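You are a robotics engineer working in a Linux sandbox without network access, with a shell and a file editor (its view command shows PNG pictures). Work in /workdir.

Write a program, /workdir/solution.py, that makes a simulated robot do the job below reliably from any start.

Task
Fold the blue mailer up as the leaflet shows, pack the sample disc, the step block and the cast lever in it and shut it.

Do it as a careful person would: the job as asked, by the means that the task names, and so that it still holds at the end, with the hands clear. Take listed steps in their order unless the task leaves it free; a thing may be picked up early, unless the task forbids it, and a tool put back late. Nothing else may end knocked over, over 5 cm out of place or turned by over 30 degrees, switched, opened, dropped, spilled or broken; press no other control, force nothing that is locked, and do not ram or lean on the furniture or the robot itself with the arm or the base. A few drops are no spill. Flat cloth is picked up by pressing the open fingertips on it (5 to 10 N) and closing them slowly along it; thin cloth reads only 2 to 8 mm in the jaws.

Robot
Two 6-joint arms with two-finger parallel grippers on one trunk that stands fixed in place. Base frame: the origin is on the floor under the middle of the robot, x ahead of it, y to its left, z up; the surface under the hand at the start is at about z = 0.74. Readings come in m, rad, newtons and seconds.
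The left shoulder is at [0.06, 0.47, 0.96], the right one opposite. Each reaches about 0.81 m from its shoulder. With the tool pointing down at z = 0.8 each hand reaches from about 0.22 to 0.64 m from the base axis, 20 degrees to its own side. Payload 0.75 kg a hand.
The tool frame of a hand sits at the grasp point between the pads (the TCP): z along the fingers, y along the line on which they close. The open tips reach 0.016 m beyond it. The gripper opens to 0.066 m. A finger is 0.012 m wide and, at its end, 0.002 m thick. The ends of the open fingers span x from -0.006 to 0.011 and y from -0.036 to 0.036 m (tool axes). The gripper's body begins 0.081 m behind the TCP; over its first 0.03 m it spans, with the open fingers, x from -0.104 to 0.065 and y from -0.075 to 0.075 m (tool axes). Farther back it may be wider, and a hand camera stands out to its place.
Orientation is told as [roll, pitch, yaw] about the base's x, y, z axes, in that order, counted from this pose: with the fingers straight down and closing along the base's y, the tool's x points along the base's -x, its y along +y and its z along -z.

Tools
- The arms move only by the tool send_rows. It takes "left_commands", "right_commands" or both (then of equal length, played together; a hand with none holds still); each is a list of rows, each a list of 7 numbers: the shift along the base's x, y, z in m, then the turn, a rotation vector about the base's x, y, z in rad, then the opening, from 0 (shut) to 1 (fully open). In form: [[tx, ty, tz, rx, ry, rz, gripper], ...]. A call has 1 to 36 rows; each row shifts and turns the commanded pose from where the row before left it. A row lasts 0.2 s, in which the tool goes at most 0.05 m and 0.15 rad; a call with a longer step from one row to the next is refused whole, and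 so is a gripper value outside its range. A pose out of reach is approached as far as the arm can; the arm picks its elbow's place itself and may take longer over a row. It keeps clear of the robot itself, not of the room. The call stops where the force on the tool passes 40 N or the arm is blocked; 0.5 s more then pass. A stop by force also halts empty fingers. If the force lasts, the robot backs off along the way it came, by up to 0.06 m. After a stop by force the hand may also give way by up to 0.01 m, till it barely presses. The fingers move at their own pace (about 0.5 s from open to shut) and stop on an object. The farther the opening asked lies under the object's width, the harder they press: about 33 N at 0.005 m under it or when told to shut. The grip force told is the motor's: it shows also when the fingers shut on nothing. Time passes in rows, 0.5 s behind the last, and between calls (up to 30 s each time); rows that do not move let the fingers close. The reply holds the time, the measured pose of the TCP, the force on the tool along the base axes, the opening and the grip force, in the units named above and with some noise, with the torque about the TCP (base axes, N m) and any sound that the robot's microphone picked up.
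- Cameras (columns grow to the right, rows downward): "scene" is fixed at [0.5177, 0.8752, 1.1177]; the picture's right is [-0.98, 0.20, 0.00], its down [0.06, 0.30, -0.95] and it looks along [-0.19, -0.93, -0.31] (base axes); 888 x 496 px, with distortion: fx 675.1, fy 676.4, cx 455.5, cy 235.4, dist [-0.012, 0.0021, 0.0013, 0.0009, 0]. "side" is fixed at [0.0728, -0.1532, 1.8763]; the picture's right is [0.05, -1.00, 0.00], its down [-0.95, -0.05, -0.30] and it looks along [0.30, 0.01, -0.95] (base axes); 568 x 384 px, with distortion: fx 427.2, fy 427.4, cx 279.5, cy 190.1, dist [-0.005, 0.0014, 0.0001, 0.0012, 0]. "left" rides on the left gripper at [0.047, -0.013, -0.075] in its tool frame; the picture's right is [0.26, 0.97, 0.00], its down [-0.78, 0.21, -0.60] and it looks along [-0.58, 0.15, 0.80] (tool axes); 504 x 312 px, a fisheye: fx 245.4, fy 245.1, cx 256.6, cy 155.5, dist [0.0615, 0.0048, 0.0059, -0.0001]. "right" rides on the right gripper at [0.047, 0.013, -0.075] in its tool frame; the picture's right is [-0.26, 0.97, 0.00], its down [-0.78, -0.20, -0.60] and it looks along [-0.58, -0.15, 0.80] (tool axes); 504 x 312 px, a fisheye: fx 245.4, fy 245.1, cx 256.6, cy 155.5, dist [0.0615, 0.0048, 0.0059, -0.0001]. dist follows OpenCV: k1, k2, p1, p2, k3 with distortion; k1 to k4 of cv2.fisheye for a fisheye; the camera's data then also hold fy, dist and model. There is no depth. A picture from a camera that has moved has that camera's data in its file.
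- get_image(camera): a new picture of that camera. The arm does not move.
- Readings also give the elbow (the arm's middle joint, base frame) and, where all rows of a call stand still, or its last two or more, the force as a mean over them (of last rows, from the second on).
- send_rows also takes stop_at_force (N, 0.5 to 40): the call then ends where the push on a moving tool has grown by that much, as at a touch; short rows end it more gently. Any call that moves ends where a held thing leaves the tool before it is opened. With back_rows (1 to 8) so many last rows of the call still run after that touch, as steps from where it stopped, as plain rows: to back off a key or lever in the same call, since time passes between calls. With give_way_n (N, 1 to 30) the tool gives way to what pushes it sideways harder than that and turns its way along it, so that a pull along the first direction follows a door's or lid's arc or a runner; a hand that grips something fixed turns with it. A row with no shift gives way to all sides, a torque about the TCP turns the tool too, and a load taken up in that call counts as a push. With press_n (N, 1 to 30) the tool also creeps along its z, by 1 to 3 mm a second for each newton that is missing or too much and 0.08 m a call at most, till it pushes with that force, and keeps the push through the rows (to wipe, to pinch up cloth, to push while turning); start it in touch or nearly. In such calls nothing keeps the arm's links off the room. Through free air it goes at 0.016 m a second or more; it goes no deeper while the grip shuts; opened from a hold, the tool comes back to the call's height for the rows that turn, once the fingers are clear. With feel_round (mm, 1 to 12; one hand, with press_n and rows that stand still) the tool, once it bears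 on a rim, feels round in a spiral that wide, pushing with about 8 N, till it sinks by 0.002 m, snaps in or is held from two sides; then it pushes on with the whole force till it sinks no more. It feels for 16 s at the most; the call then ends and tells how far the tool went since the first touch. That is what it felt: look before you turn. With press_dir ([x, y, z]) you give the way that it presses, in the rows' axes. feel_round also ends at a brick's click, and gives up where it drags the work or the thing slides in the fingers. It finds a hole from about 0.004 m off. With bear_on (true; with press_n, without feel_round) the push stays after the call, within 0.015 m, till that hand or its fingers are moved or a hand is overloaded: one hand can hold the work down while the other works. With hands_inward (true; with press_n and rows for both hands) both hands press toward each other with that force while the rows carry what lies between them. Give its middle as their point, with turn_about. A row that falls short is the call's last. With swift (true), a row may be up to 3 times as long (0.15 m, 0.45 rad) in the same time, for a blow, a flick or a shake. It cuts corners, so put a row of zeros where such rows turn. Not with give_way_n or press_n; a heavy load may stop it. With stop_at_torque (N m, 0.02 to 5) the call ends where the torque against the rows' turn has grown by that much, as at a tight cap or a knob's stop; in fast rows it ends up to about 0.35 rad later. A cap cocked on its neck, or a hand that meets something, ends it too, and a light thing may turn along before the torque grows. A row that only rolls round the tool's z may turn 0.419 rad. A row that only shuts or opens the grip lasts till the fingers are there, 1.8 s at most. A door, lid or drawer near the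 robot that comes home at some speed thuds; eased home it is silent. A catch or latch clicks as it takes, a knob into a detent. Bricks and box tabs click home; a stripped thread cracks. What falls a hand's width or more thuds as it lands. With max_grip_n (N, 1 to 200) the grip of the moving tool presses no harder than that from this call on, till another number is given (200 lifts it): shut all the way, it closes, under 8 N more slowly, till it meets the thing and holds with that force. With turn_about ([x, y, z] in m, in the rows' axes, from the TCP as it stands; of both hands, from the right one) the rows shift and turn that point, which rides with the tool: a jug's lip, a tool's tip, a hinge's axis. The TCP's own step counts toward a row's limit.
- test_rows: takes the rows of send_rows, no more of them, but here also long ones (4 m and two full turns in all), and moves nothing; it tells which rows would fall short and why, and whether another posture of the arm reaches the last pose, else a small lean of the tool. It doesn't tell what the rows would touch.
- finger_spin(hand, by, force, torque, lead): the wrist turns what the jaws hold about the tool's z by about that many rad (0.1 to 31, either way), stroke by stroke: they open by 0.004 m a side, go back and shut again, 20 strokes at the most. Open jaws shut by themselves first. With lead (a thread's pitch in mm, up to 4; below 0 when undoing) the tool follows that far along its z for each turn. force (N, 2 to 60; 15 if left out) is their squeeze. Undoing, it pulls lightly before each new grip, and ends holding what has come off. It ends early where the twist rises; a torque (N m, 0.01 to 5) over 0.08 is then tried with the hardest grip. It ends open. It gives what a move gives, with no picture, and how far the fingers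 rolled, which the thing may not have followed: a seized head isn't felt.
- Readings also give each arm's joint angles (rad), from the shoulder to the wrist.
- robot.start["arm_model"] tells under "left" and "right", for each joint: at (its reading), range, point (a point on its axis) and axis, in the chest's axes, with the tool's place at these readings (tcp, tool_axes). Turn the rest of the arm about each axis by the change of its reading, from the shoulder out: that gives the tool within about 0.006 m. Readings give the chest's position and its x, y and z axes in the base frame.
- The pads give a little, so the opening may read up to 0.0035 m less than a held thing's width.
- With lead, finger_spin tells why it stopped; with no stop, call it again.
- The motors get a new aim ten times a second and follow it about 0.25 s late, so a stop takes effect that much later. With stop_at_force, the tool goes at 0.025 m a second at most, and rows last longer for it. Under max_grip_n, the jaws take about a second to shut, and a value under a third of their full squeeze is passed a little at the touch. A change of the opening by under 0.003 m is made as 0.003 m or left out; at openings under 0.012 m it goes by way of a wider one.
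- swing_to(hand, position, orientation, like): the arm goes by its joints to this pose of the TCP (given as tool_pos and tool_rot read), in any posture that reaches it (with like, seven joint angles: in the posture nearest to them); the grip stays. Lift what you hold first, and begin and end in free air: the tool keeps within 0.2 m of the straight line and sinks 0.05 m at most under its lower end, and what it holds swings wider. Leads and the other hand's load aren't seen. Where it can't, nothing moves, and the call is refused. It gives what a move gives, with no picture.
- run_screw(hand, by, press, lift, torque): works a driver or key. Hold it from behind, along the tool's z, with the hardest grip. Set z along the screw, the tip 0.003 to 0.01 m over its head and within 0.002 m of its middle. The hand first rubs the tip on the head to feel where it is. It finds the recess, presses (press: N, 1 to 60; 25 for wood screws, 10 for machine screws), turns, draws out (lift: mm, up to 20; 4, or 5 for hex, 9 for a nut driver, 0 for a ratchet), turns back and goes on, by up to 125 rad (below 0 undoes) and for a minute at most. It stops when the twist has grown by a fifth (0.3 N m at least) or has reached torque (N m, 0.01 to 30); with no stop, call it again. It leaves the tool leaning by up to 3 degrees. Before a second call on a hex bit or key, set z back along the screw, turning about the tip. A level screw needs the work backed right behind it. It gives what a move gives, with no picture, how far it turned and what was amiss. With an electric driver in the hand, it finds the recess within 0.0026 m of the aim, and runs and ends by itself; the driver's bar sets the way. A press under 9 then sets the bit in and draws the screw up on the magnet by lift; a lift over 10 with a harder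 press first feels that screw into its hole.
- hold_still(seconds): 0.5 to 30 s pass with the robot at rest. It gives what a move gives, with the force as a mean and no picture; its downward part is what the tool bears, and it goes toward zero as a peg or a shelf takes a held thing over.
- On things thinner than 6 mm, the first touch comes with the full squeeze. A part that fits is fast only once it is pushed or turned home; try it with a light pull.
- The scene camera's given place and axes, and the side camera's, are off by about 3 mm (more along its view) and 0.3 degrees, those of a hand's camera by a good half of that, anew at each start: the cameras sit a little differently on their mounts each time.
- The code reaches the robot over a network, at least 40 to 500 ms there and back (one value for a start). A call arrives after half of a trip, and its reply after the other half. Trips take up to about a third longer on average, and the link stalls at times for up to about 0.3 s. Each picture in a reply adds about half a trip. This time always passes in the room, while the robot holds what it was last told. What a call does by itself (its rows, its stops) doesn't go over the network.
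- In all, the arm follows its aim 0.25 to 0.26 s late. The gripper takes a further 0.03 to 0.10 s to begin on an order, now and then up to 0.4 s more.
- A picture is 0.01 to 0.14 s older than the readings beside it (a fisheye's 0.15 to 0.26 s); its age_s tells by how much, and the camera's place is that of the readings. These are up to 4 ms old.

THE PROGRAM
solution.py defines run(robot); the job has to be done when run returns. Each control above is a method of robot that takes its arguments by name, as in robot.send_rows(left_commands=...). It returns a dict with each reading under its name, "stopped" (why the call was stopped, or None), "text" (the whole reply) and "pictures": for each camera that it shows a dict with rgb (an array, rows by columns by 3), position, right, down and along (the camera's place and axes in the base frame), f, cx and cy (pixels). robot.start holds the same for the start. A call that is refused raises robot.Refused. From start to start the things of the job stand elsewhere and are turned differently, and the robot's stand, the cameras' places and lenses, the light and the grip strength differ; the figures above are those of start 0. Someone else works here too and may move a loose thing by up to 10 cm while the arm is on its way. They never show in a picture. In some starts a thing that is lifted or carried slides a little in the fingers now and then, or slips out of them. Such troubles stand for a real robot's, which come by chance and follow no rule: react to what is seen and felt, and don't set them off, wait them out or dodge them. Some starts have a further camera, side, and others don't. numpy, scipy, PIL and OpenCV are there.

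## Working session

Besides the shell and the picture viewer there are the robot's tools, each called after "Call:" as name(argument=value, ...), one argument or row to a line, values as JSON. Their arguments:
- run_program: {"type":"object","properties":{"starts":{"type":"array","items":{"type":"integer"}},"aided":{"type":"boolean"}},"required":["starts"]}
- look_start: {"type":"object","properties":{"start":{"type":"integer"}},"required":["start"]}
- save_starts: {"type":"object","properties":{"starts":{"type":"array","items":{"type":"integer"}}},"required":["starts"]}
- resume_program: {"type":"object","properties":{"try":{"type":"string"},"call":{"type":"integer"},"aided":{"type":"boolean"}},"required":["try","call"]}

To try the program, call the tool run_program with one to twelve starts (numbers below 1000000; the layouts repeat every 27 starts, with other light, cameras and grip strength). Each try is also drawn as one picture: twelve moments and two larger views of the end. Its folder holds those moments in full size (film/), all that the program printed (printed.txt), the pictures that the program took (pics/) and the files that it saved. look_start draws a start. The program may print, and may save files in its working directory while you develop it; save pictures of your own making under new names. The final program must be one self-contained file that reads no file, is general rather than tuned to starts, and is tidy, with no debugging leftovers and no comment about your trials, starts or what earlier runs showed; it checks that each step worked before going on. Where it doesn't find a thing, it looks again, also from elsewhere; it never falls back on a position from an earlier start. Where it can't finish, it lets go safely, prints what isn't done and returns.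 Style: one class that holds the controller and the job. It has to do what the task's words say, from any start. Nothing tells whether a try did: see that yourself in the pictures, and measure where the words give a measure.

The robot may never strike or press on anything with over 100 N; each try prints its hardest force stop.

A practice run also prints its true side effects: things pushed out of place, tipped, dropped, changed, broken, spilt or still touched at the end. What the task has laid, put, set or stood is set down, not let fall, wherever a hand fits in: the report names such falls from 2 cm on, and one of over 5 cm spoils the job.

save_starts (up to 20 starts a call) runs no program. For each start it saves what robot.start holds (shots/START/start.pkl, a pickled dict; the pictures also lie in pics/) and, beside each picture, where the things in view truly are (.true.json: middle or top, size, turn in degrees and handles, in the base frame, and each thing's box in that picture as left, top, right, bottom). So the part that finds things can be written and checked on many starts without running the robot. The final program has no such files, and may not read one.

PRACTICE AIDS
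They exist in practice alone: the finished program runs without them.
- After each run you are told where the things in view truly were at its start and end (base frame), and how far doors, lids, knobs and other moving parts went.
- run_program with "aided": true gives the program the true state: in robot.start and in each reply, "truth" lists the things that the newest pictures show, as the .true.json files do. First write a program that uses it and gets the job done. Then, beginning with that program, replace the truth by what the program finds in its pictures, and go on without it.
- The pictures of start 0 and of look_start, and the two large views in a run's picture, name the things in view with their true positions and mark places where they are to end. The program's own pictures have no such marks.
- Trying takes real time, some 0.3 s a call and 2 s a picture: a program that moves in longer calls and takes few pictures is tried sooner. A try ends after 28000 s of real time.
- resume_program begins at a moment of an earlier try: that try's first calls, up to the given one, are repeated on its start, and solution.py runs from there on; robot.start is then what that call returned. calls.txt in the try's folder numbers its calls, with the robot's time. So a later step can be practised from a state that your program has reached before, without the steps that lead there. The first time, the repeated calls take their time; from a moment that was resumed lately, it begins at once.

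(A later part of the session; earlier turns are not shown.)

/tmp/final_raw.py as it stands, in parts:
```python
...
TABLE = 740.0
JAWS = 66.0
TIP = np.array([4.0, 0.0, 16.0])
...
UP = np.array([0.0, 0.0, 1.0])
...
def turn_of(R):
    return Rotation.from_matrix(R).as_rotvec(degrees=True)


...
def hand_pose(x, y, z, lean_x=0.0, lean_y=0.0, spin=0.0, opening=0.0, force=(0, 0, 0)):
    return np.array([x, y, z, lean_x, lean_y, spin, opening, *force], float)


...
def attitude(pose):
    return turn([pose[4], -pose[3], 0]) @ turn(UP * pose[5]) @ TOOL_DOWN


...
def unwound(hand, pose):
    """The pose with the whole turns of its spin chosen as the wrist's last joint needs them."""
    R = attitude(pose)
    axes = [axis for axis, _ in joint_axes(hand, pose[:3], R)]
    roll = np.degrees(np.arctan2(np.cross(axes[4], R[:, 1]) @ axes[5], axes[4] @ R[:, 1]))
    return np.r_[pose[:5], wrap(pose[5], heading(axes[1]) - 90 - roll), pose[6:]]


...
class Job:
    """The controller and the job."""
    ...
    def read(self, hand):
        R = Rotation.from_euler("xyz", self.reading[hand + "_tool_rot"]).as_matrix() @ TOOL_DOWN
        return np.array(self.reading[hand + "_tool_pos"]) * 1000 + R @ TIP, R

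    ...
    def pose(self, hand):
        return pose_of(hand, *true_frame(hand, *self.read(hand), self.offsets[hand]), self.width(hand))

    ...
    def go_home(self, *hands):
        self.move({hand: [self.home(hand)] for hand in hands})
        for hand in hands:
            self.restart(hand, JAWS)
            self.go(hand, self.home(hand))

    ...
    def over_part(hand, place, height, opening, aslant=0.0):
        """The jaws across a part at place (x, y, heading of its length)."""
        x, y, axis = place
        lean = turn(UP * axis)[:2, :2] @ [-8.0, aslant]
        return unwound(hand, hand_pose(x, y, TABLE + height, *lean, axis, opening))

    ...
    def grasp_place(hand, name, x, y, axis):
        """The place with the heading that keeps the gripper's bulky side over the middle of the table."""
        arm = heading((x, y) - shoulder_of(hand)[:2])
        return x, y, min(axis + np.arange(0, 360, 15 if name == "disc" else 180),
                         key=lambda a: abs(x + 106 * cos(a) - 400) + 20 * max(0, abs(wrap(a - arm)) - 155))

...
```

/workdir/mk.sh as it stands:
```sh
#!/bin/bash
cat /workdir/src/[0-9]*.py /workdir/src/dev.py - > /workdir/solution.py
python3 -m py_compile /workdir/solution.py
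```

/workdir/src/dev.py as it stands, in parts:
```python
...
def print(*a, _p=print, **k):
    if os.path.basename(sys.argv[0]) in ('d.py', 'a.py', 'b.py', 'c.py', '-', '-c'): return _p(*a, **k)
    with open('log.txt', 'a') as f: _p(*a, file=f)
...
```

View /workdir/runs/117_start3020/pics/141_scene.png

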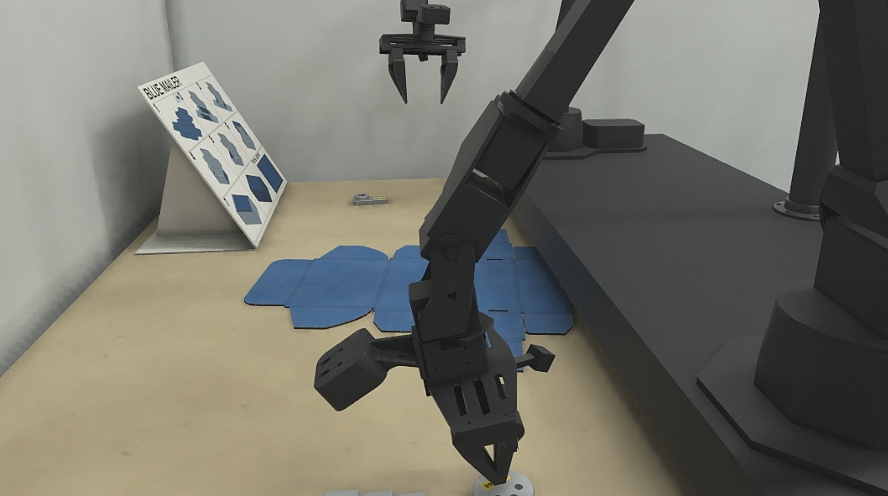

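Call:
run_program(
  starts=[3021,3022,3023,2997,2998,2999,3000,3001],
)

```text
start 3021: the program ran to its end; ended at 1196 s after 683 calls; force stops 0; side effects: none; picture: runs/119_start3021/film.png
truly, at the start (base frame, m): blue mailer middle [0.307, 0.084, 0.741], turned -114.0 degrees; sample disc middle [0.684, 0.146, 0.748], turned -21.0 degrees; blue mailer inside top [0.311, 0.083, 0.743], turned -114.0 degrees; step block middle [0.508, 0.368, 0.748], turned -71.0 degrees; cast lever middle [0.454, -0.26, 0.748], turned 164.0 degrees; blue mailer right back ear middle [0.343, -0.066, 0.741], turned to 0.0 degrees (shut 90.0, open 0.0); blue mailer right outer wall middle [0.253, -0.037, 0.741], turned to 0.0 degrees (shut 90.0, open 0.0); blue mailer right lid wing middle [0.435, -0.097, 0.741], turned to 0.0 degrees (shut 90.0, open 0.0); blue mailer right wall top middle [0.237, -0.072, 0.741], turned to 0.0 degrees (shut 90.0, open 0.0); blue mailer right inner wall middle [0.222, -0.106, 0.741], turned to 0.0 degrees (shut 90.0, open 0.0); blue mailer back wall middle [0.395, 0.045, 0.741], turned to -0.0 degrees (shut 90.0, open 0.0); blue mailer lid middle [0.481, 0.006, 0.741], turned to -0.0 degrees (shut 90.0, open 0.0); blue mailer left wall top middle [0.377, 0.24, 0.741], turned to 0.0 degrees (shut 90.0, open 0.0); blue mailer left inner wall middle [0.392, 0.274, 0.741], turned to 0.0 degrees (shut 90.0, open 0.0); blue mailer left outer wall middle [0.361, 0.206, 0.741], turned to 0.0 degrees (shut 90.0, open 0.0); blue mailer right front ear middle [0.171, 0.011, 0.741], turned to -0.0 degrees (shut 90.0, open 0.0)
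truly, at the end (base frame, m): blue mailer middle [0.328, -0.05, 0.741], turned -78.0 degrees; sample disc middle [0.312, -0.051, 0.751], turned 23.0 degrees; step block middle [0.322, 0.001, 0.751], turned 12.0 degrees; cast lever middle [0.346, -0.096, 0.751], turned -167.0 degrees; blue mailer right wall top middle [0.348, -0.143, 0.811], turned to 80.6 degrees (shut 90.0, open 0.0); blue mailer right front ear middle [0.314, -0.15, 0.775], turned to 89.6 degrees (shut 90.0, open 0.0); blue mailer right outer wall middle [0.348, -0.147, 0.776], turned to 89.7 degrees (shut 90.0, open 0.0); blue mailer right inner wall middle [0.347, -0.14, 0.778], turned to 98.7 degrees (shut 90.0, open 0.0); blue mailer right lid wing middle [0.346, -0.132, 0.783], turned to 96.8 degrees (shut 90.0, open 0.0); blue mailer right back ear middle [0.38, -0.136, 0.774], turned to 89.6 degrees (shut 90.0, open 0.0); blue mailer lid middle [0.328, -0.05, 0.808], turned to 91.2 degrees (shut 90.0, open 0.0); blue mailer left wall top middle [0.308, 0.043, 0.811], turned to 82.7 degrees (shut 90.0, open 0.0); blue mailer front wall middle [0.267, -0.063, 0.776], turned to 89.3 degrees (shut 90.0, open 0.0); blue mailer tuck flap middle [0.27, -0.063, 0.775], turned to 88.4 degrees (shut 90.0, open 0.0); blue mailer left back ear middle [0.34, 0.05, 0.774], turned to 89.6 degrees (shut 90.0, open 0.0); blue mailer left outer wall middle [0.307, 0.046, 0.776], turned to 89.6 degrees (shut 90.0, open 0.0)
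truly, parts that move: blue mailer right back ear turns from 90 (shut) to 0 (open) degrees: 0 at the start, -74.9 to 155.7 on the way, 89.6 at the end; blue mailer right outer wall turns from 90 (shut) to 0 (open) degrees: 0 at the start, 0 to 90.3 on the way, 89.7 at the end; blue mailer right lid wing turns from 90 (shut) to 0 (open) degrees: 0 at the start, 0 to 168.2 on the way, 96.8 at the end; blue mailer right wall top turns from 90 (shut) to 0 (open) degrees: 0 at the start, 0 to 98.6 on the way, 80.6 at the end; blue mailer right inner wall turns from 90 (shut) to 0 (open) degrees: 0 at the start, -0.1 to 111.8 on the way, 98.7 at the end; blue mailer back wall turns from 90 (shut) to 0 (open) degrees: -0 at the start, -0.1 to 161.2 on the way, 91 at the end; blue mailer lid turns from 90 (shut) to 0 (open) degrees: -0 at the start, -43.6 to 91.3 on the way, 91.2 at the end; blue mailer left wall top turns from 90 (shut) to 0 (open) degrees: 0 at the start, -0.1 to 98.9 on the way, 82.7 at the end
clearing the table: stopped in row 9 (left hand): the held thing left the tool; the commanded pose is now the measured one
clearing the table: stopped in row 16 (left hand): the held thing left the tool; the commanded pose is now the measured one

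start 3022: the program ran to its end; ended at 1188 s after 692 calls; force stops 0; side effects: none; picture: runs/119_start3022/film.png
truly, at the start (base frame, m): blue mailer middle [0.33, 0.074, 0.741], turned -108.0 degrees; sample disc middle [0.583, 0.248, 0.748], turned 83.0 degrees; blue mailer inside top [0.333, 0.073, 0.743], turned -108.0 degrees; step block middle [0.481, 0.328, 0.748], turned 80.0 degrees; cast lever middle [0.611, -0.215, 0.748], turned -26.0 degrees; blue mailer right back ear middle [0.382, -0.072, 0.741], turned to 0.0 degrees (shut 90.0, open 0.0); blue mailer right outer wall middle [0.289, -0.053, 0.741], turned to 0.0 degrees (shut 90.0, open 0.0); blue mailer right wall top middle [0.277, -0.089, 0.741], turned to 0.0 degrees (shut 90.0, open 0.0); blue mailer left inner wall middle [0.394, 0.272, 0.741], turned to 0.0 degrees (shut 90.0, open 0.0); blue mailer right inner wall middle [0.266, -0.124, 0.741], turned to 0.0 degrees (shut 90.0, open 0.0); blue mailer left wall top middle [0.382, 0.236, 0.741], turned to 0.0 degrees (shut 90.0, open 0.0); blue mailer back wall middle [0.421, 0.044, 0.741], turned to -0.0 degrees (shut 90.0, open 0.0); blue mailer right lid wing middle [0.477, -0.092, 0.741], turned to 0.0 degrees (shut 90.0, open 0.0); blue mailer right front ear middle [0.202, -0.014, 0.741], turned to -0.0 degrees (shut 90.0, open 0.0); blue mailer left outer wall middle [0.371, 0.2, 0.741], turned to 0.0 degrees (shut 90.0, open 0.0); blue mailer left back ear middle [0.457, 0.161, 0.741], turned to 0.0 degrees (shut 90.0, open 0.0)
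truly, at the end (base frame, m): blue mailer middle [0.326, -0.063, 0.741], turned -76.0 degrees; sample disc middle [0.315, -0.065, 0.751], turned 127.0 degrees; blue mailer inside top [0.329, -0.062, 0.743], turned -76.0 degrees; step block middle [0.319, -0.018, 0.751], turned 13.0 degrees; cast lever middle [0.347, -0.11, 0.751], turned 14.0 degrees; blue mailer right wall top middle [0.349, -0.155, 0.811], turned to 79.8 degrees (shut 90.0, open 0.0); blue mailer right front ear middle [0.316, -0.164, 0.775], turned to 89.6 degrees (shut 90.0, open 0.0); blue mailer right outer wall middle [0.35, -0.158, 0.776], turned to 89.7 degrees (shut 90.0, open 0.0); blue mailer right inner wall middle [0.348, -0.152, 0.778], turned to 99.5 degrees (shut 90.0, open 0.0); blue mailer right lid wing middle [0.347, -0.144, 0.782], turned to 96.0 degrees (shut 90.0, open 0.0); blue mailer right back ear middle [0.381, -0.147, 0.774], turned to 89.6 degrees (shut 90.0, open 0.0); blue mailer lid middle [0.326, -0.063, 0.808], turned to 91.1 degrees (shut 90.0, open 0.0); blue mailer front wall middle [0.265, -0.078, 0.776], turned to 89.2 degrees (shut 90.0, open 0.0); blue mailer tuck flap middle [0.268, -0.078, 0.775], turned to 88.5 degrees (shut 90.0, open 0.0); blue mailer left wall top middle [0.302, 0.029, 0.811], turned to 80.9 degrees (shut 90.0, open 0.0); blue mailer left back ear middle [0.334, 0.037, 0.774], turned to 89.6 degrees (shut 90.0, open 0.0)
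truly, parts that move: blue mailer right back ear turns from 90 (shut) to 0 (open) degrees: 0 at the start, -76.3 to 158.8 on the way, 89.6 at the end; blue mailer right outer wall turns from 90 (shut) to 0 (open) degrees: 0 at the start, 0 to 90.3 on the way, 89.7 at the end; blue mailer right wall top turns from 90 (shut) to 0 (open) degrees: 0 at the start, 0 to 98.6 on the way, 79.8 at the end; blue mailer left inner wall turns from 90 (shut) to 0 (open) degrees: 0 at the start, -0.1 to 111.3 on the way, 98.5 at the end; blue mailer right inner wall turns from 90 (shut) to 0 (open) degrees: 0 at the start, -0.1 to 111 on the way, 99.5 at the end; blue mailer left wall top turns from 90 (shut) to 0 (open) degrees: 0 at the start, -0.1 to 98.5 on the way, 80.9 at the end; blue mailer back wall turns from 90 (shut) to 0 (open) degrees: -0 at the start, -0 to 161.7 on the way, 91.1 at the end; blue mailer right lid wing turns from 90 (shut) to 0 (open) degrees: 0 at the start, 0 to 166.9 on the way, 96 at the end

start 3023: the program ran to its end; ended at 440 s after 258 calls; force stops 0; side effects: none; picture: runs/119_start3023/film.png
truly, at the start (base frame, m): blue mailer middle [0.271, 0.004, 0.741], turned -118.0 degrees; sample disc middle [0.327, 0.5, 0.748], turned 8.0 degrees; blue mailer inside top [0.275, 0.002, 0.743], turned -118.0 degrees; step block middle [0.286, 0.349, 0.748], turned 108.0 degrees; cast lever middle [0.459, -0.256, 0.748], turned -167.0 degrees; blue mailer back wall middle [0.356, -0.041, 0.741], turned to -0.0 degrees (shut 90.0, open 0.0); blue mailer left inner wall middle [0.368, 0.188, 0.741], turned to 0.0 degrees (shut 90.0, open 0.0); blue mailer right outer wall middle [0.209, -0.113, 0.741], turned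 to 0.0 degrees (shut 90.0, open 0.0); blue mailer right back ear middle [0.298, -0.148, 0.741], turned to 0.0 degrees (shut 90.0, open 0.0); blue mailer front wall middle [0.186, 0.049, 0.741], turned to 0.0 degrees (shut 90.0, open 0.0); blue mailer left wall top middle [0.351, 0.155, 0.741], turned to 0.0 degrees (shut 90.0, open 0.0); blue mailer right wall top middle [0.191, -0.147, 0.741], turned to 0.0 degrees (shut 90.0, open 0.0); blue mailer left front ear middle [0.244, 0.157, 0.741], turned to -0.0 degrees (shut 90.0, open 0.0); blue mailer left outer wall middle [0.333, 0.122, 0.741], turned to 0.0 degrees (shut 90.0, open 0.0); blue mailer left back ear middle [0.412, 0.069, 0.741], turned to 0.0 degrees (shut 90.0, open 0.0); blue mailer lid middle [0.44, -0.085, 0.741], turned to -0.0 degrees (shut 90.0, open 0.0)
truly, at the end (base frame, m): blue mailer middle [0.271, 0.004, 0.741], turned -118.0 degrees; sample disc middle [0.327, 0.5, 0.748], turned 8.0 degrees; blue mailer inside top [0.275, 0.002, 0.743], turned -118.0 degrees; step block middle [0.207, 0.29, 0.748], turned 109.0 degrees; cast lever middle [0.459, -0.256, 0.748], turned -167.0 degrees; blue mailer left inner wall middle [0.368, 0.188, 0.741], turned to 0.0 degrees (shut 90.0, open 0.0); blue mailer right lid wing middle [0.387, -0.185, 0.741], turned to 0.0 degrees (shut 90.0, open 0.0); blue mailer left wall top middle [0.351, 0.155, 0.741], turned to 0.0 degrees (shut 90.0, open 0.0); blue mailer right back ear middle [0.298, -0.148, 0.741], turned to 0.0 degrees (shut 90.0, open 0.0); blue mailer left front ear middle [0.244, 0.157, 0.741], turned to -0.0 degrees (shut 90.0, open 0.0); blue mailer left outer wall middle [0.333, 0.122, 0.741], turned to 0.0 degrees (shut 90.0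, open 0.0); blue mailer right inner wall middle [0.174, -0.18, 0.741], turned to 0.0 degrees (shut 90.0, open 0.0); blue mailer right wall top middle [0.191, -0.147, 0.741], turned to 0.0 degrees (shut 90.0, open 0.0); blue mailer right outer wall middle [0.209, -0.113, 0.741], turned to 0.0 degrees (shut 90.0, open 0.0); blue mailer left back ear middle [0.412, 0.069, 0.741], turned to 0.0 degrees (shut 90.0, open 0.0); blue mailer lid middle [0.44, -0.085, 0.741], turned to -0.0 degrees (shut 90.0, open 0.0)
truly, parts that move: blue mailer back wall turns from 90 (shut) to 0 (open) degrees: -0 at the start, -0 to -0 on the way, -0 at the end; blue mailer left inner wall turns from 90 (shut) to 0 (open) degrees: 0 at the start, 0 to 0 on the way, 0 at the end; blue mailer right outer wall turns from 90 (shut) to 0 (open) degrees: 0 at the start, 0 to 0 on the way, 0 at the end; blue mailer right back ear turns from 90 (shut) to 0 (open) degrees: 0 at the start, 0 to 0 on the way, 0 at the end; blue mailer front wall turns from 90 (shut) to 0 (open) degrees: 0 at the start, 0 to 0 on the way, 0 at the end; blue mailer left wall top turns from 90 (shut) to 0 (open) degrees: 0 at the start, 0 to 0 on the way, 0 at the end; blue mailer right wall top turns from 90 (shut) to 0 (open) degrees: 0 at the start, 0 to 0 on the way, 0 at the end; blue mailer left front ear turns from 90 (shut) to 0 (open) degrees: -0 at the start, -0 to -0 on the way, -0 at the end
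clearing the table: the left hand does not get to its place
clearing the table: the left hand does not get to its place
clearing the table: the left hand does not get to its place
clearing the table: the left hand does not get to its place
clearing the table: the left hand does not get to its place
clearing the table: the left hand does not get to its place
clearing the table: the left hand does not get to its place
clearing the table: the left hand does not get to its place
Not done: clearing the table, raising the front wall, raising the back wall, folding the left side, folding the right side, packing the parts, folding the right wing, folding the left wing, shutting the lid

start 2997: the program ran to its end; ended at 1328 s after 683 calls; force stops 0; side effects: none; picture: runs/119_start2997/film.png
truly, at the start (base frame, m): blue mailer middle [0.281, 0.065, 0.741], turned -86.0 degrees; sample disc middle [0.59, 0.192, 0.748], turned -117.0 degrees; blue mailer inside top [0.285, 0.065, 0.743], turned -86.0 degrees; step block middle [0.525, 0.305, 0.748], turned -134.0 degrees; cast lever middle [0.506, -0.288, 0.748], turned 172.0 degrees; blue mailer right outer wall middle [0.291, -0.068, 0.741], turned to 0.0 degrees (shut 90.0, open 0.0); blue mailer right wall top middle [0.294, -0.106, 0.741], turned to 0.0 degrees (shut 90.0, open 0.0); blue mailer right front ear middle [0.196, -0.065, 0.741], turned to -0.0 degrees (shut 90.0, open 0.0); blue mailer right inner wall middle [0.297, -0.143, 0.741], turned to 0.0 degrees (shut 90.0, open 0.0); blue mailer right back ear middle [0.385, -0.051, 0.741], turned to 0.0 degrees (shut 90.0, open 0.0); blue mailer front wall middle [0.186, 0.057, 0.741], turned to 0.0 degrees (shut 90.0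, open 0.0); blue mailer back wall middle [0.377, 0.072, 0.741], turned to -0.0 degrees (shut 90.0, open 0.0); blue mailer left lid wing middle [0.463, 0.191, 0.741], turned to 0.0 degrees (shut 90.0, open 0.0); blue mailer left back ear middle [0.366, 0.194, 0.741], turned to 0.0 degrees (shut 90.0, open 0.0); blue mailer right lid wing middle [0.48, -0.034, 0.741], turned to 0.0 degrees (shut 90.0, open 0.0); blue mailer lid middle [0.471, 0.079, 0.741], turned to -0.0 degrees (shut 90.0, open 0.0)
truly, at the end (base frame, m): blue mailer middle [0.327, -0.057, 0.741], turned -78.0 degrees; sample disc middle [0.313, -0.062, 0.751], turned 84.0 degrees; step block middle [0.327, -0.012, 0.751], turned -168.0 degrees; cast lever middle [0.345, -0.106, 0.751], turned -165.0 degrees; blue mailer right wall top middle [0.347, -0.15, 0.811], turned to 79.7 degrees (shut 90.0, open 0.0); blue mailer right front ear middle [0.314, -0.157, 0.775], turned to 89.6 degrees (shut 90.0, open 0.0); blue mailer right outer wall middle [0.348, -0.153, 0.776], turned to 89.7 degrees (shut 90.0, open 0.0); blue mailer right inner wall middle [0.347, -0.146, 0.778], turned to 99.6 degrees (shut 90.0, open 0.0); blue mailer right lid wing middle [0.346, -0.139, 0.783], turned to 96.5 degrees (shut 90.0, open 0.0); blue mailer right back ear middle [0.38, -0.143, 0.774], turned to 89.6 degrees (shut 90.0, open 0.0); blue mailer lid middle [0.327, -0.057, 0.808], turned to 91.2 degrees (shut 90.0, open 0.0); blue mailer front wall middle [0.267, -0.07, 0.776], turned to 89.4 degrees (shut 90.0, open 0.0); blue mailer tuck flap middle [0.269, -0.07, 0.775], turned to 88.4 degrees (shut 90.0, open 0.0); blue mailer left wall top middle [0.307, 0.036, 0.811], turned to 81.5 degrees (shut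 90.0, open 0.0); blue mailer left back ear middle [0.339, 0.043, 0.774], turned to 89.6 degrees (shut 90.0, open 0.0); blue mailer back wall middle [0.386, -0.044, 0.776], turned to 91.0 degrees (shut 90.0, open 0.0)
truly, parts that move: blue mailer right outer wall turns from 90 (shut) to 0 (open) degrees: 0 at the start, 0 to 90.3 on the way, 89.7 at the end; blue mailer right wall top turns from 90 (shut) to 0 (open) degrees: 0 at the start, 0 to 98.5 on the way, 79.7 at the end; blue mailer right front ear turns from 90 (shut) to 0 (open) degrees: -0 at the start, -72.2 to 159.1 on the way, 89.6 at the end; blue mailer right inner wall turns from 90 (shut) to 0 (open) degrees: 0 at the start, -0.1 to 110.7 on the way, 99.6 at the end; blue mailer right back ear turns from 90 (shut) to 0 (open) degrees: 0 at the start, -76 to 156.4 on the way, 89.6 at the end; blue mailer front wall turns from 90 (shut) to 0 (open) degrees: 0 at the start, 0 to 159.3 on the way, 89.4 at the end; blue mailer back wall turns from 90 (shut) to 0 (open) degrees: -0 at the start, -0 to 161.5 on the way, 91 at the end; blue mailer left lid wing turns from 90 (shut) to 0 (open) degrees: 0 at the start, 0 to 167.3 on the way, 96.6 at the end

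start 2998: the program ran to its end; ended at 1319 s after 711 calls; force stops 1, the hardest at 40 N; side effects: none; picture: runs/119_start2998/film.png
truly, at the start (base frame, m): blue mailer middle [0.299, -0.071, 0.741], turned -57.0 degrees; sample disc middle [0.287, 0.283, 0.748], turned 29.0 degrees; blue mailer inside top [0.302, -0.069, 0.743], turned -57.0 degrees; step block middle [0.617, 0.078, 0.748], turned -27.0 degrees; cast lever middle [0.459, -0.33, 0.748], turned 64.0 degrees; blue mailer right outer wall middle [0.372, -0.182, 0.741], turned to 0.0 degrees (shut 90.0, open 0.0); blue mailer right front ear middle [0.287, -0.226, 0.741], turned to -0.0 degrees (shut 90.0, open 0.0); blue mailer right wall top middle [0.393, -0.214, 0.741], turned to 0.0 degrees (shut 90.0, open 0.0); blue mailer front wall middle [0.219, -0.124, 0.741], turned to 0.0 degrees (shut 90.0, open 0.0); blue mailer right back ear middle [0.445, -0.121, 0.741], turned to 0.0 degrees (shut 90.0, open 0.0); blue mailer right inner wall middle [0.413, -0.245, 0.741], turned to 0.0 degrees (shut 90.0, open 0.0); blue mailer back wall middle [0.379, -0.018, 0.741], turned to -0.0 degrees (shut 90.0, open 0.0); blue mailer left back ear middle [0.31, 0.083, 0.741], turned to 0.0 degrees (shut 90.0, open 0.0); blue mailer left lid wing middle [0.396, 0.128, 0.741], turned to 0.0 degrees (shut 90.0, open 0.0); blue mailer left outer wall middle [0.226, 0.04, 0.741], turned to 0.0 degrees (shut 90.0, open 0.0); blue mailer lid middle [0.458, 0.034, 0.741], turned to -0.0 degrees (shut 90.0, open 0.0)
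truly, at the end (base frame, m): blue mailer middle [0.336, -0.048, 0.741], turned -75.0 degrees; sample disc middle [0.321, -0.048, 0.751], turned 117.0 degrees; blue mailer inside top [0.339, -0.047, 0.743], turned -75.0 degrees; step block middle [0.329, 0.001, 0.751], turned -165.0 degrees; cast lever middle [0.356, -0.096, 0.751], turned 13.0 degrees; blue mailer right wall top middle [0.36, -0.14, 0.811], turned to 79.8 degrees (shut 90.0, open 0.0); blue mailer right front ear middle [0.327, -0.148, 0.775], turned to 89.6 degrees (shut 90.0, open 0.0); blue mailer right outer wall middle [0.361, -0.143, 0.776], turned to 89.7 degrees (shut 90.0, open 0.0); blue mailer right inner wall middle [0.359, -0.136, 0.778], turned to 99.5 degrees (shut 90.0, open 0.0); blue mailer right lid wing middle [0.358, -0.129, 0.783], turned to 96.9 degrees (shut 90.0, open 0.0); blue mailer right back ear middle [0.392, -0.131, 0.774], turned to 89.6 degrees (shut 90.0, open 0.0); blue mailer lid middle [0.336, -0.048, 0.808], turned to 91.1 degrees (shut 90.0, open 0.0); blue mailer front wall middle [0.276, -0.064, 0.776], turned to 89.3 degrees (shut 90.0, open 0.0); blue mailer tuck flap middle [0.279, -0.063, 0.775], turned to 88.5 degrees (shut 90.0, open 0.0); blue mailer left wall top middle [0.311, 0.044, 0.811], turned to 81.8 degrees (shut 90.0, open 0.0); blue mailer left back ear middle [0.343, 0.053, 0.774], turned to 89.6 degrees (shut 90.0, open 0.0)
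truly, parts that move: blue mailer right outer wall turns from 90 (shut) to 0 (open) degrees: 0 at the start, 0 to 90.3 on the way, 89.7 at the end; blue mailer right front ear turns from 90 (shut) to 0 (open) degrees: -0 at the start, -70.9 to 156.5 on the way, 89.6 at the end; blue mailer right wall top turns from 90 (shut) to 0 (open) degrees: 0 at the start, -0.1 to 98.7 on the way, 79.8 at the end; blue mailer front wall turns from 90 (shut) to 0 (open) degrees: 0 at the start, 0 to 158.9 on the way, 89.3 at the end; blue mailer right back ear turns from 90 (shut) to 0 (open) degrees: 0 at the start, -76.3 to 160.1 on the way, 89.6 at the end; blue mailer right inner wall turns from 90 (shut) to 0 (open) degrees: 0 at the start, -0.1 to 111.5 on the way, 99.5 at the end; blue mailer back wall turns from 90 (shut) to 0 (open) degrees: -0 at the start, -0 to 161.7 on the way, 91.1 at the end; blue mailer left back ear turns from 90 (shut) to 0 (open) degrees: 0 at the start, -76.3 to 154 on the way, 89.6 at the end
raising the front wall: stopped in row 5 (left hand): the force on the tool passed its limit at 40 N (the readings are from after the stop); the commanded pose is now the measured one

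start 2999: the program ran to its end; ended at 1155 s after 663 calls; force stops 0; side effects: none; picture: runs/119_start2999/film.png
truly, at the start (base frame, m): blue mailer middle [0.354, 0.031, 0.741], turned -52.0 degrees; sample disc middle [0.622, 0.287, 0.748], turned -29.0 degrees; blue mailer inside top [0.357, 0.033, 0.743], turned -52.0 degrees; step block middle [0.741, 0.268, 0.748], turned -130.0 degrees; cast lever middle [0.41, -0.295, 0.748], turned 135.0 degrees; blue mailer left back ear middle [0.352, 0.186, 0.741], turned to 0.0 degrees (shut 90.0, open 0.0); blue mailer right front ear middle [0.356, -0.124, 0.741], turned to -0.0 degrees (shut 90.0, open 0.0); blue mailer left lid wing middle [0.433, 0.238, 0.741], turned to 0.0 degrees (shut 90.0, open 0.0); blue mailer front wall middle [0.279, -0.029, 0.741], turned to 0.0 degrees (shut 90.0, open 0.0); blue mailer left outer wall middle [0.271, 0.135, 0.741], turned to 0.0 degrees (shut 90.0, open 0.0); blue mailer right outer wall middle [0.437, -0.073, 0.741], turned to 0.0 degrees (shut 90.0, open 0.0); blue mailer back wall middle [0.429, 0.09, 0.741], turned to -0.0 degrees (shut 90.0, open 0.0); blue mailer left wall top middle [0.248, 0.165, 0.741], turned to 0.0 degrees (shut 90.0, open 0.0); blue mailer right wall top middle [0.46, -0.103, 0.741], turned to 0.0 degrees (shut 90.0, open 0.0); blue mailer left inner wall middle [0.225, 0.194, 0.741], turned to 0.0 degrees (shut 90.0, open 0.0); blue mailer lid middle [0.503, 0.149, 0.741], turned to -0.0 degrees (shut 90.0, open 0.0)
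truly, at the end (base frame, m): blue mailer middle [0.335, -0.058, 0.741], turned -75.0 degrees; sample disc middle [0.325, -0.06, 0.751], turned -133.0 degrees; step block middle [0.333, -0.01, 0.751], turned -166.0 degrees; cast lever middle [0.357, -0.105, 0.751], turned -166.0 degrees; blue mailer right wall top middle [0.359, -0.15, 0.811], turned to 80.2 degrees (shut 90.0, open 0.0); blue mailer right front ear middle [0.326, -0.158, 0.775], turned to 89.6 degrees (shut 90.0, open 0.0); blue mailer right outer wall middle [0.36, -0.153, 0.776], turned to 89.7 degrees (shut 90.0, open 0.0); blue mailer right inner wall middle [0.358, -0.146, 0.778], turned to 99.1 degrees (shut 90.0, open 0.0); blue mailer right lid wing middle [0.358, -0.138, 0.783], turned to 96.9 degrees (shut 90.0, open 0.0); blue mailer right back ear middle [0.392, -0.141, 0.774], turned to 89.6 degrees (shut 90.0, open 0.0); blue mailer lid middle [0.336, -0.057, 0.808], turned to 91.5 degrees (shut 90.0, open 0.0); blue mailer front wall middle [0.275, -0.073, 0.776], turned to 89.4 degrees (shut 90.0, open 0.0); blue mailer tuck flap middle [0.278, -0.073, 0.775], turned to 88.1 degrees (shut 90.0, open 0.0); blue mailer left wall top middle [0.311, 0.034, 0.811], turned to 82.5 degrees (shut 90.0, open 0.0); blue mailer left back ear middle [0.343, 0.043, 0.774], turned to 89.6 degrees (shut 90.0, open 0.0); blue mailer left outer wall middle [0.31, 0.038, 0.776], turned to 89.6 degrees (shut 90.0, open 0.0)
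truly, parts that move: blue mailer left back ear turns from 90 (shut) to 0 (open) degrees: 0 at the start, -76.2 to 152.7 on the way, 89.6 at the end; blue mailer right front ear turns from 90 (shut) to 0 (open) degrees: -0 at the start, -74.6 to 157.1 on the way, 89.6 at the end; blue mailer left lid wing turns from 90 (shut) to 0 (open) degrees: 0 at the start, 0 to 166.3 on the way, 95.6 at the end; blue mailer front wall turns from 90 (shut) to 0 (open) degrees: 0 at the start, 0 to 160 on the way, 89.4 at the end; blue mailer left outer wall turns from 90 (shut) to 0 (open) degrees: 0 at the start, 0 to 90.3 on the way, 89.6 at the end; blue mailer right outer wall turns from 90 (shut) to 0 (open) degrees: 0 at the start, -0.2 to 90.3 on the way, 89.7 at the end; blue mailer back wall turns from 90 (shut) to 0 (open) degrees: -0 at the start, -0 to 161.6 on the way, 90.7 at the end; blue mailer left wall top turns from 90 (shut) to 0 (open) degrees: 0 at the start, -0.1 to 98.4 on the way, 82.5 at the end

start 3000: the program ran to its end; ended at 1246 s after 658 calls; force stops 0; side effects: none; picture: runs/119_start3000/film.png
truly, at the start (base frame, m): blue mailer middle [0.292, 0.071, 0.741], turned -92.0 degrees; sample disc middle [0.448, 0.26, 0.748], turned -125.0 degrees; blue mailer inside top [0.296, 0.071, 0.743], turned -92.0 degrees; step block middle [0.317, 0.346, 0.748], turned 174.0 degrees; cast lever middle [0.554, -0.241, 0.748], turned 75.0 degrees; blue mailer right back ear middle [0.383, -0.055, 0.741], turned to 0.0 degrees (shut 90.0, open 0.0); blue mailer right outer wall middle [0.288, -0.062, 0.741], turned to 0.0 degrees (shut 90.0, open 0.0); blue mailer right wall top middle [0.286, -0.1, 0.741], turned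 to 0.0 degrees (shut 90.0, open 0.0); blue mailer right inner wall middle [0.285, -0.137, 0.741], turned to 0.0 degrees (shut 90.0, open 0.0); blue mailer back wall middle [0.388, 0.067, 0.741], turned to -0.0 degrees (shut 90.0, open 0.0); blue mailer right lid wing middle [0.479, -0.049, 0.741], turned to 0.0 degrees (shut 90.0, open 0.0); blue mailer right front ear middle [0.193, -0.048, 0.741], turned to -0.0 degrees (shut 90.0, open 0.0); blue mailer lid middle [0.483, 0.064, 0.741], turned to -0.0 degrees (shut 90.0, open 0.0); blue mailer left inner wall middle [0.299, 0.279, 0.741], turned to 0.0 degrees (shut 90.0, open 0.0); blue mailer left wall top middle [0.298, 0.242, 0.741], turned to 0.0 degrees (shut 90.0, open 0.0); blue mailer front wall middle [0.196, 0.074, 0.741], turned to 0.0 degrees (shut 90.0, open 0.0)
truly, at the end (base frame, m): blue mailer middle [0.329, -0.055, 0.741], turned -74.0 degrees; sample disc middle [0.319, -0.06, 0.751], turned -3.0 degrees; blue mailer inside top [0.333, -0.054, 0.743], turned -74.0 degrees; step block middle [0.322, -0.009, 0.751], turned 16.0 degrees; cast lever middle [0.354, -0.101, 0.751], turned 15.0 degrees; blue mailer right wall top middle [0.355, -0.147, 0.811], turned to 80.4 degrees (shut 90.0, open 0.0); blue mailer right front ear middle [0.322, -0.156, 0.775], turned to 89.6 degrees (shut 90.0, open 0.0); blue mailer right outer wall middle [0.356, -0.15, 0.776], turned to 89.7 degrees (shut 90.0, open 0.0); blue mailer right inner wall middle [0.354, -0.143, 0.778], turned to 98.9 degrees (shut 90.0, open 0.0); blue mailer right lid wing middle [0.353, -0.136, 0.783], turned to 96.9 degrees (shut 90.0, open 0.0); blue mailer right back ear middle [0.387, -0.138, 0.774], turned to 89.6 degrees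 (shut 90.0, open 0.0); blue mailer lid middle [0.329, -0.055, 0.808], turned to 91.2 degrees (shut 90.0, open 0.0); blue mailer front wall middle [0.27, -0.072, 0.776], turned to 89.4 degrees (shut 90.0, open 0.0); blue mailer tuck flap middle [0.272, -0.071, 0.775], turned to 88.4 degrees (shut 90.0, open 0.0); blue mailer left wall top middle [0.303, 0.036, 0.811], turned to 79.5 degrees (shut 90.0, open 0.0); blue mailer left back ear middle [0.335, 0.045, 0.774], turned to 89.6 degrees (shut 90.0, open 0.0)
truly, parts that move: blue mailer right back ear turns from 90 (shut) to 0 (open) degrees: 0 at the start, -76.6 to 156.2 on the way, 89.6 at the end; blue mailer right outer wall turns from 90 (shut) to 0 (open) degrees: 0 at the start, -0.3 to 90.3 on the way, 89.7 at the end; blue mailer right wall top turns from 90 (shut) to 0 (open) degrees: 0 at the start, 0 to 98.4 on the way, 80.4 at the end; blue mailer right inner wall turns from 90 (shut) to 0 (open) degrees: 0 at the start, -0.1 to 112 on the way, 98.9 at the end; blue mailer back wall turns from 90 (shut) to 0 (open) degrees: -0 at the start, -0 to 161.7 on the way, 91 at the end; blue mailer right lid wing turns from 90 (shut) to 0 (open) degrees: 0 at the start, 0 to 168 on the way, 96.9 at the end; blue mailer right front ear turns from 90 (shut) to 0 (open) degrees: -0 at the start, -77.9 to 157.3 on the way, 89.6 at the end; blue mailer lid turns from 90 (shut) to 0 (open) degrees: -0 at the start, -46.2 to 91.5 on the way, 91.2 at the end

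start 3001: the program ran to its end; ended at 1186 s after 670 calls; force stops 0; side effects: none; picture: runs/119_start3001/film.png
truly, at the start (base frame, m): blue mailer middle [0.274, 0.095, 0.741], turned -112.0 degrees; sample disc middle [0.45, 0.246, 0.748], turned -95.0 degrees; blue mailer inside top [0.278, 0.093, 0.743], turned -112.0 degrees; step block middle [0.588, 0.321, 0.748], turned -4.0 degrees; cast lever middle [0.459, -0.178, 0.748], turned 12.0 degrees; blue mailer left inner wall middle [0.351, 0.288, 0.741], turned to 0.0 degrees (shut 90.0, open 0.0); blue mailer left wall top middle [0.337, 0.253, 0.741], turned to 0.0 degrees (shut 90.0, open 0.0); blue mailer left outer wall middle [0.323, 0.218, 0.741], turned to 0.0 degrees (shut 90.0, open 0.0); blue mailer left front ear middle [0.231, 0.243, 0.741], turned to -0.0 degrees (shut 90.0, open 0.0); blue mailer left back ear middle [0.408, 0.174, 0.741], turned to 0.0 degrees (shut 90.0, open 0.0); blue mailer right back ear middle [0.317, -0.054, 0.741], turned to 0.0 degrees (shut 90.0, open 0.0); blue mailer right outer wall middle [0.226, -0.029, 0.741], turned to 0.0 degrees (shut 90.0, open 0.0); blue mailer right wall top middle [0.212, -0.064, 0.741], turned to 0.0 degrees (shut 90.0, open 0.0); blue mailer back wall middle [0.364, 0.059, 0.741], turned to -0.0 degrees (shut 90.0, open 0.0); blue mailer right inner wall middle [0.198, -0.099, 0.741], turned to 0.0 degrees (shut 90.0, open 0.0); blue mailer right lid wing middle [0.41, -0.081, 0.741], turned to 0.0 degrees (shut 90.0, open 0.0)
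truly, at the end (base frame, m): blue mailer middle [0.324, -0.059, 0.741], turned -74.0 degrees; sample disc middle [0.315, -0.059, 0.751], turned -94.0 degrees; step block middle [0.318, -0.011, 0.751], turned -166.0 degrees; cast lever middle [0.347, -0.106, 0.751], turned 17.0 degrees; blue mailer right wall top middle [0.35, -0.15, 0.811], turned to 82.2 degrees (shut 90.0, open 0.0); blue mailer right outer wall middle [0.351, -0.154, 0.776], turned to 89.7 degrees (shut 90.0, open 0.0); blue mailer right inner wall middle [0.349, -0.147, 0.777], turned to 97.1 degrees (shut 90.0, open 0.0); blue mailer right lid wing middle [0.347, -0.139, 0.783], turned to 96.8 degrees (shut 90.0, open 0.0); blue mailer right back ear middle [0.382, -0.141, 0.774], turned to 89.6 degrees (shut 90.0, open 0.0); blue mailer lid middle [0.324, -0.059, 0.808], turned to 91.1 degrees (shut 90.0, open 0.0); blue mailer front wall middle [0.264, -0.076, 0.776], turned to 89.3 degrees (shut 90.0, open 0.0); blue mailer tuck flap middle [0.267, -0.075, 0.775], turned to 88.5 degrees (shut 90.0, open 0.0); blue mailer left wall top middle [0.298, 0.033, 0.811], turned to 81.3 degrees (shut 90.0, open 0.0); blue mailer back wall middle [0.382, -0.042, 0.776], turned to 91.1 degrees (shut 90.0, open 0.0); blue mailer left back ear middle [0.33, 0.042, 0.774], turned to 89.6 degrees (shut 90.0, open 0.0); blue mailer left outer wall middle [0.297, 0.036, 0.776], turned to 89.7 degrees (shut 90.0, open 0.0)
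truly, parts that move: blue mailer left inner wall turns from 90 (shut) to 0 (open) degrees: 0 at the start, -0.2 to 111.3 on the way, 98 at the end; blue mailer left wall top turns from 90 (shut) to 0 (open) degrees: 0 at the start, -0.1 to 98.4 on the way, 81.3 at the end; blue mailer left outer wall turns from 90 (shut) to 0 (open) degrees: 0 at the start, 0 to 90.3 on the way, 89.7 at the end; blue mailer left front ear turns from 90 (shut) to 0 (open) degrees: -0 at the start, -75.4 to 161.1 on the way, 89.6 at the end; blue mailer left back ear turns from 90 (shut) to 0 (open) degrees: 0 at the start, -77.9 to 154.3 on the way, 89.6 at the end; blue mailer right back ear turns from 90 (shut) to 0 (open) degrees: 0 at the start, -77.9 to 156.1 on the way, 89.6 at the end; blue mailer right outer wall turns from 90 (shut) to 0 (open) degrees: 0 at the start, 0 to 90.3 on the way, 89.7 at the end; blue mailer right wall top turns from 90 (shut) to 0 (open) degrees: 0 at the start, 0 to 98.5 on the way, 82.2 at the end
```

View /workdir/runs/119_start3023/film.png

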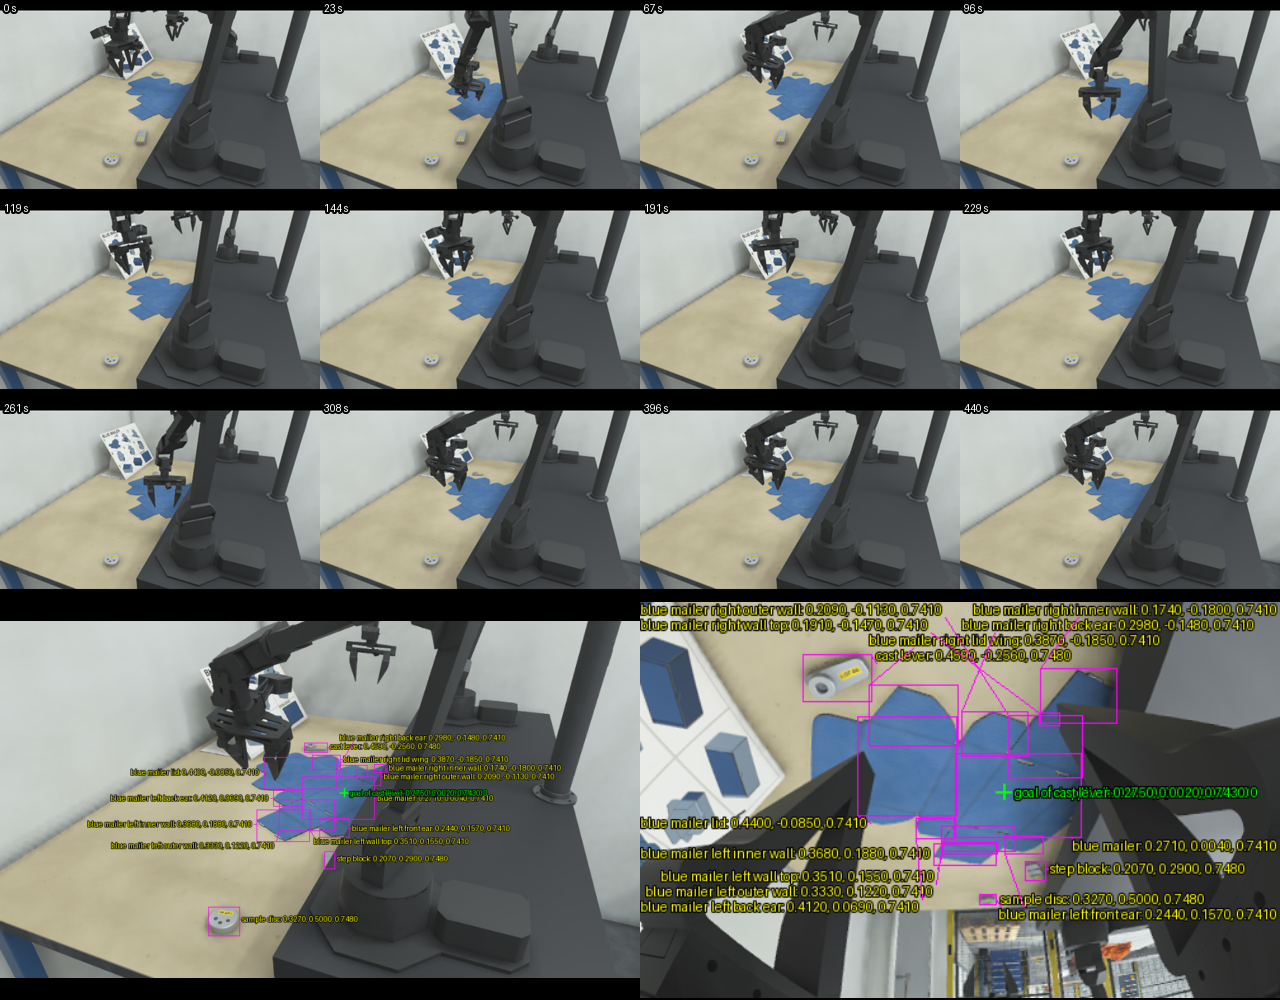

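```bash
cd /workdir && sed -n 30,110p runs/119_start3023/calls.txt | awk '{printf "%s:%s:%s ", $1,$2,substr($4,1,4)}' ; echo; cat src/10_geom.py | sed -n '/^def shoulder_of/,$p' | head -120
```

```text
30:58.4:get_ 31:61.6:send 32:61.9:get_ 33:67.2:send 34:68.3:send 35:75.5:send 36:75.8:get_ 37:76.5:get_ 38:79.2:send 39:79.6:get_ 40:80.2:get_ 41:80.9:get_ 42:85.3:send 43:85.8:get_ 44:87.8:send 45:88.9:send 46:90.1:send 47:92.7:send 48:95.8:send 49:97.0:send 50:97.4:get_ 51:101.5:send 52:101.9:get_ 53:102.5:get_ 54:105.2:send 55:105.6:get_ 56:106.2:get_ 57:106.7:get_ 58:112.6:send 59:112.9:get_ 60:113.5:get_ 61:118.2:send 62:118.6:get_ 63:119.2:get_ 64:119.8:get_ 65:124.4:send 66:124.8:get_ 67:126.7:send 68:127.8:send 69:128.9:send 70:129.9:send 71:131.6:send 72:133.1:send 73:134.4:send 74:137.2:send 75:138.3:send 76:139.4:send 77:144.1:send 78:144.4:get_ 79:145.0:get_ 80:147.7:send 81:148.1:get_ 82:148.7:get_ 83:149.2:get_ 84:155.2:send 85:155.6:get_ 86:156.2:get_ 87:161.0:send 88:161.3:get_ 89:162.0:get_ 90:162.6:get_ 91:166.6:send 92:167.0:get_ 93:168.8:send 94:169.8:send 95:171.0:send 96:172.2:send 97:173.7:send 98:174.9:send 99:176.3:send 100:179.0:send 101:180.2:send 102:181.3:send 103:186.0:send 104:186.4:get_ 105:186.9:get_ 106:189.7:send 107:190.0:get_ 108:190.6:get_ 109:191.1:get_ 110:197.0:send 
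def shoulder_of(hand):
    return np.array([60.0, 470.0 * SIDE[hand], 960.0])


def joint_axes(hand, tip, R):
    """Axis and a point on it for the six joints, from the shoulder out."""
    shoulder = shoulder_of(hand)
    wrist = tip - R @ (TIP + [0, 0, 200])
    span = wrist - shoulder
    reach = np.linalg.norm(span)
    out = unit([span[0], span[1], 0])
    rise = np.arcsin(span[2] / reach) + np.arccos(min(1.0, (reach ** 2 + 306 ** 2 - 300 ** 2) / (612 * reach)))
    elbow = shoulder + 306 * (out * np.cos(rise) + UP * np.sin(rise))
    across, forearm = np.cross(UP, out), unit(wrist - elbow)
    return [(UP, shoulder), (across, shoulder), (across, elbow), (forearm, wrist),
            (unit(np.cross(forearm, R[:, 2])), wrist), (R[:, 2], wrist)]


def arm_span(hand, pose):
    """The distance from the shoulder to the wrist."""
    axes = joint_axes(hand, pose[:3], attitude(pose))
    return np.linalg.norm(axes[3][1] - axes[0][1])


def unwound(hand, pose):
    """The pose with the whole turns of its spin chosen as the wrist's last joint needs them."""
    R = attitude(pose)
    axes = [axis for axis, _ in joint_axes(hand, pose[:3], R)]
    roll = np.degrees(np.arctan2(np.cross(axes[4], R[:, 1]) @ axes[5], axes[4] @ R[:, 1]))
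    return np.r_[pose[:5], wrap(pose[5], heading(axes[1]) - 90 - roll), pose[6:]]


def true_frame(hand, tip, R, offsets):
    """Where a hand that reads (tip, R) is, given the errors of its joint readings."""
    for (axis, point), offset in reversed(list(zip(joint_axes(hand, tip, R), offsets))):
        Q = turn(axis * offset)
        tip, R = point + Q @ (tip - point), Q @ R
    return tip, R


def read_frame(hand, tip, R, offsets):
    """The inverse of true_frame."""
    p, Q = tip, R
    for _ in range(4):
        p1, Q1 = true_frame(hand, p, Q, offsets)
        p, Q = p + tip - p1, R @ Q1.T @ Q
    return p, Q


# ------------------------------------------------------------------------------- cameras

def white_balance(data):
    """Gains that make the robot's own grey, which fills the darkest quarter of a picture, neutral."""
    rgb = cv2.GaussianBlur(np.asarray(data["rgb"], np.float32), (0, 0), 1.5).reshape(-1, 3) + 0.1
    darkest = rgb[rgb.sum(1) <= np.percentile(rgb.sum(1), 25)]
    return 1 / np.median(darkest / darkest.mean(1, keepdims=True), 0)


def make_camera(data, gains):
    """A camera's geometry, and its picture as maps of brightness, of warm against blue and of the grey robot."""
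    u, _, v = np.linalg.svd(np.stack([data["right"], data["down"], data["along"]], 1))
    smooth = cv2.GaussianBlur(np.minimum(np.asarray(data["rgb"], np.float32) * gains, 255 * gains.min()), (0, 0), 0.7)
    light, tint = smooth.mean(-1), smooth[..., 2] - smooth[..., 0]
    warmth = -tint / (3 * light + 20)
    blue = warmth / (np.percentile(warmth[warmth < -0.11], 40) if (warmth < -0.11).sum() > 50 else -0.2)
    dark = (light < 0.4 * np.percentile(light, 90)) & (np.abs(blue) < 0.4)
    grey = dark | (light < 0.7 * np.percentile(light, 90)) & (np.abs(warmth) < 0.03)
    votes = np.where(blue > 0.5, 1, dark - 1.0).astype(np.float32)
    return SimpleNamespace(p=np.array(data["position"]) * 1000, R=u @ v, fisheye=data.get("model") == "fisheye",
                           f=np.array([data["f"], data.get("fy", data["f"])]), c=np.array([data["cx"], data["cy"]]),
                           k=np.array(data.get("dist", [0.0] * 5), float),
                           light=light, tint=tint, warmth=warmth, blue=blue,
                           dark=dark.astype(np.float32), grey=grey.astype(np.float32),
                           votes=cv2.resize(votes, None, fx=0.5, fy=0.5, interpolation=cv2.INTER_AREA))


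def shifted(cam, twist):
    """The camera moved by twist: a shift, and a turn about its pivot."""
    Q = turn(twist[3:])
    return SimpleNamespace(**{**vars(cam), "R": Q @ cam.R, "p": cam.pivot + Q @ (cam.p - cam.pivot) + twist[:3]})


def project(cam, points):
    q, k = (points - cam.p) @ cam.R, cam.k
    if cam.fisheye:
        r = np.hypot(q[..., :1], q[..., 1:2]) + 1e-9
        t = np.arctan2(r, q[..., 2:])
        return cam.c + cam.f * q[..., :2] * t * np.polyval([*k[3::-1], 1], t * t) / r
    a, b = np.moveaxis(q[..., :2] / np.maximum(q[..., 2:], 1.0), -1, 0)
    r2 = np.minimum(a * a + b * b, 2.0)
    g = np.polyval([k[4], k[1], k[0], 1], r2)
    return cam.c + cam.f * np.stack([a * g + 2 * k[2] * a * b + k[3] * (r2 + 2 * a * a),
                                     b * g + k[2] * (r2 + 2 * b * b) + 2 * k[3] * a * b], -1)


def rays(cam, pixels):
    m = (np.asarray(pixels, float) - cam.c) / cam.f
    if cam.fisheye:
        d = np.linalg.norm(m, axis=1, keepdims=True) + 1e-9
        t = d
        for _ in range(10):
            t = d / np.polyval([*cam.k[3::-1], 1], t * t)
        return np.c_[np.sin(t) * m / d, np.cos(t)] @ cam.R.T
    q = np.c_[cv2.undistortPoints(m[:, None], np.eye(3), cam.k)[:, 0], np.ones(len(m))]
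    return q / np.linalg.norm(q, axis=1, keepdims=True) @ cam.R.T


def sample(image, pixels, outside=None):
    q = pixels.astype(np.float32)
    border = dict(borderMode=cv2.BORDER_REPLICATE) if outside is None else dict(borderValue=outside)
    return cv2.remap(image, q[..., 0], q[..., 1], cv2.INTER_LINEAR, **border)
```

```bash
cd /workdir && ./mk.sh <<'EOF'
def probe(j, hand, pose):
    p0, R0 = j.read(hand); p1, R1 = pose[:3], attitude(pose)
    mid = p1 + UP * 90
    rows = [[*((mid - R1 @ TIP - p0 + R0 @ TIP) / 1000), *np.radians(turn_of(R1 @ R0.T)), pose[6] / JAWS], [0, 0, -0.09, 0, 0, 0, pose[6] / JAWS]]
    return j.robot.test_rows(**{hand + "_commands": [list(map(float, r)) for r in rows]})["text"]
def run(robot):
    j = Job(robot)
    j.go_home("left")
    pl = j.grasp_place("left", "block", 207, 290, 109)
    print(pl)
    print(probe(j, "left", j.over_part("left", pl, 3, 56)))
    for x in (220, 235, 250, 270):
        print(x, probe(j, "left", j.over_part("left", j.grasp_place("left", "block", x, 290, 109), 3, 56))[:150])
    for x in (190, 207):
      for tilt, spin in ((0, 0), (0, 180), (20, 0), (20, 180), (35, 0), (35, 180), (20, -90)):
        print(x, tilt, spin, probe(j, "left", unwound("left", hand_pose(x, 290, TABLE + 15, -tilt, 0, spin, 0)))[:130].replace("\n", " "))
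EOF
```

```text
(no output)
```

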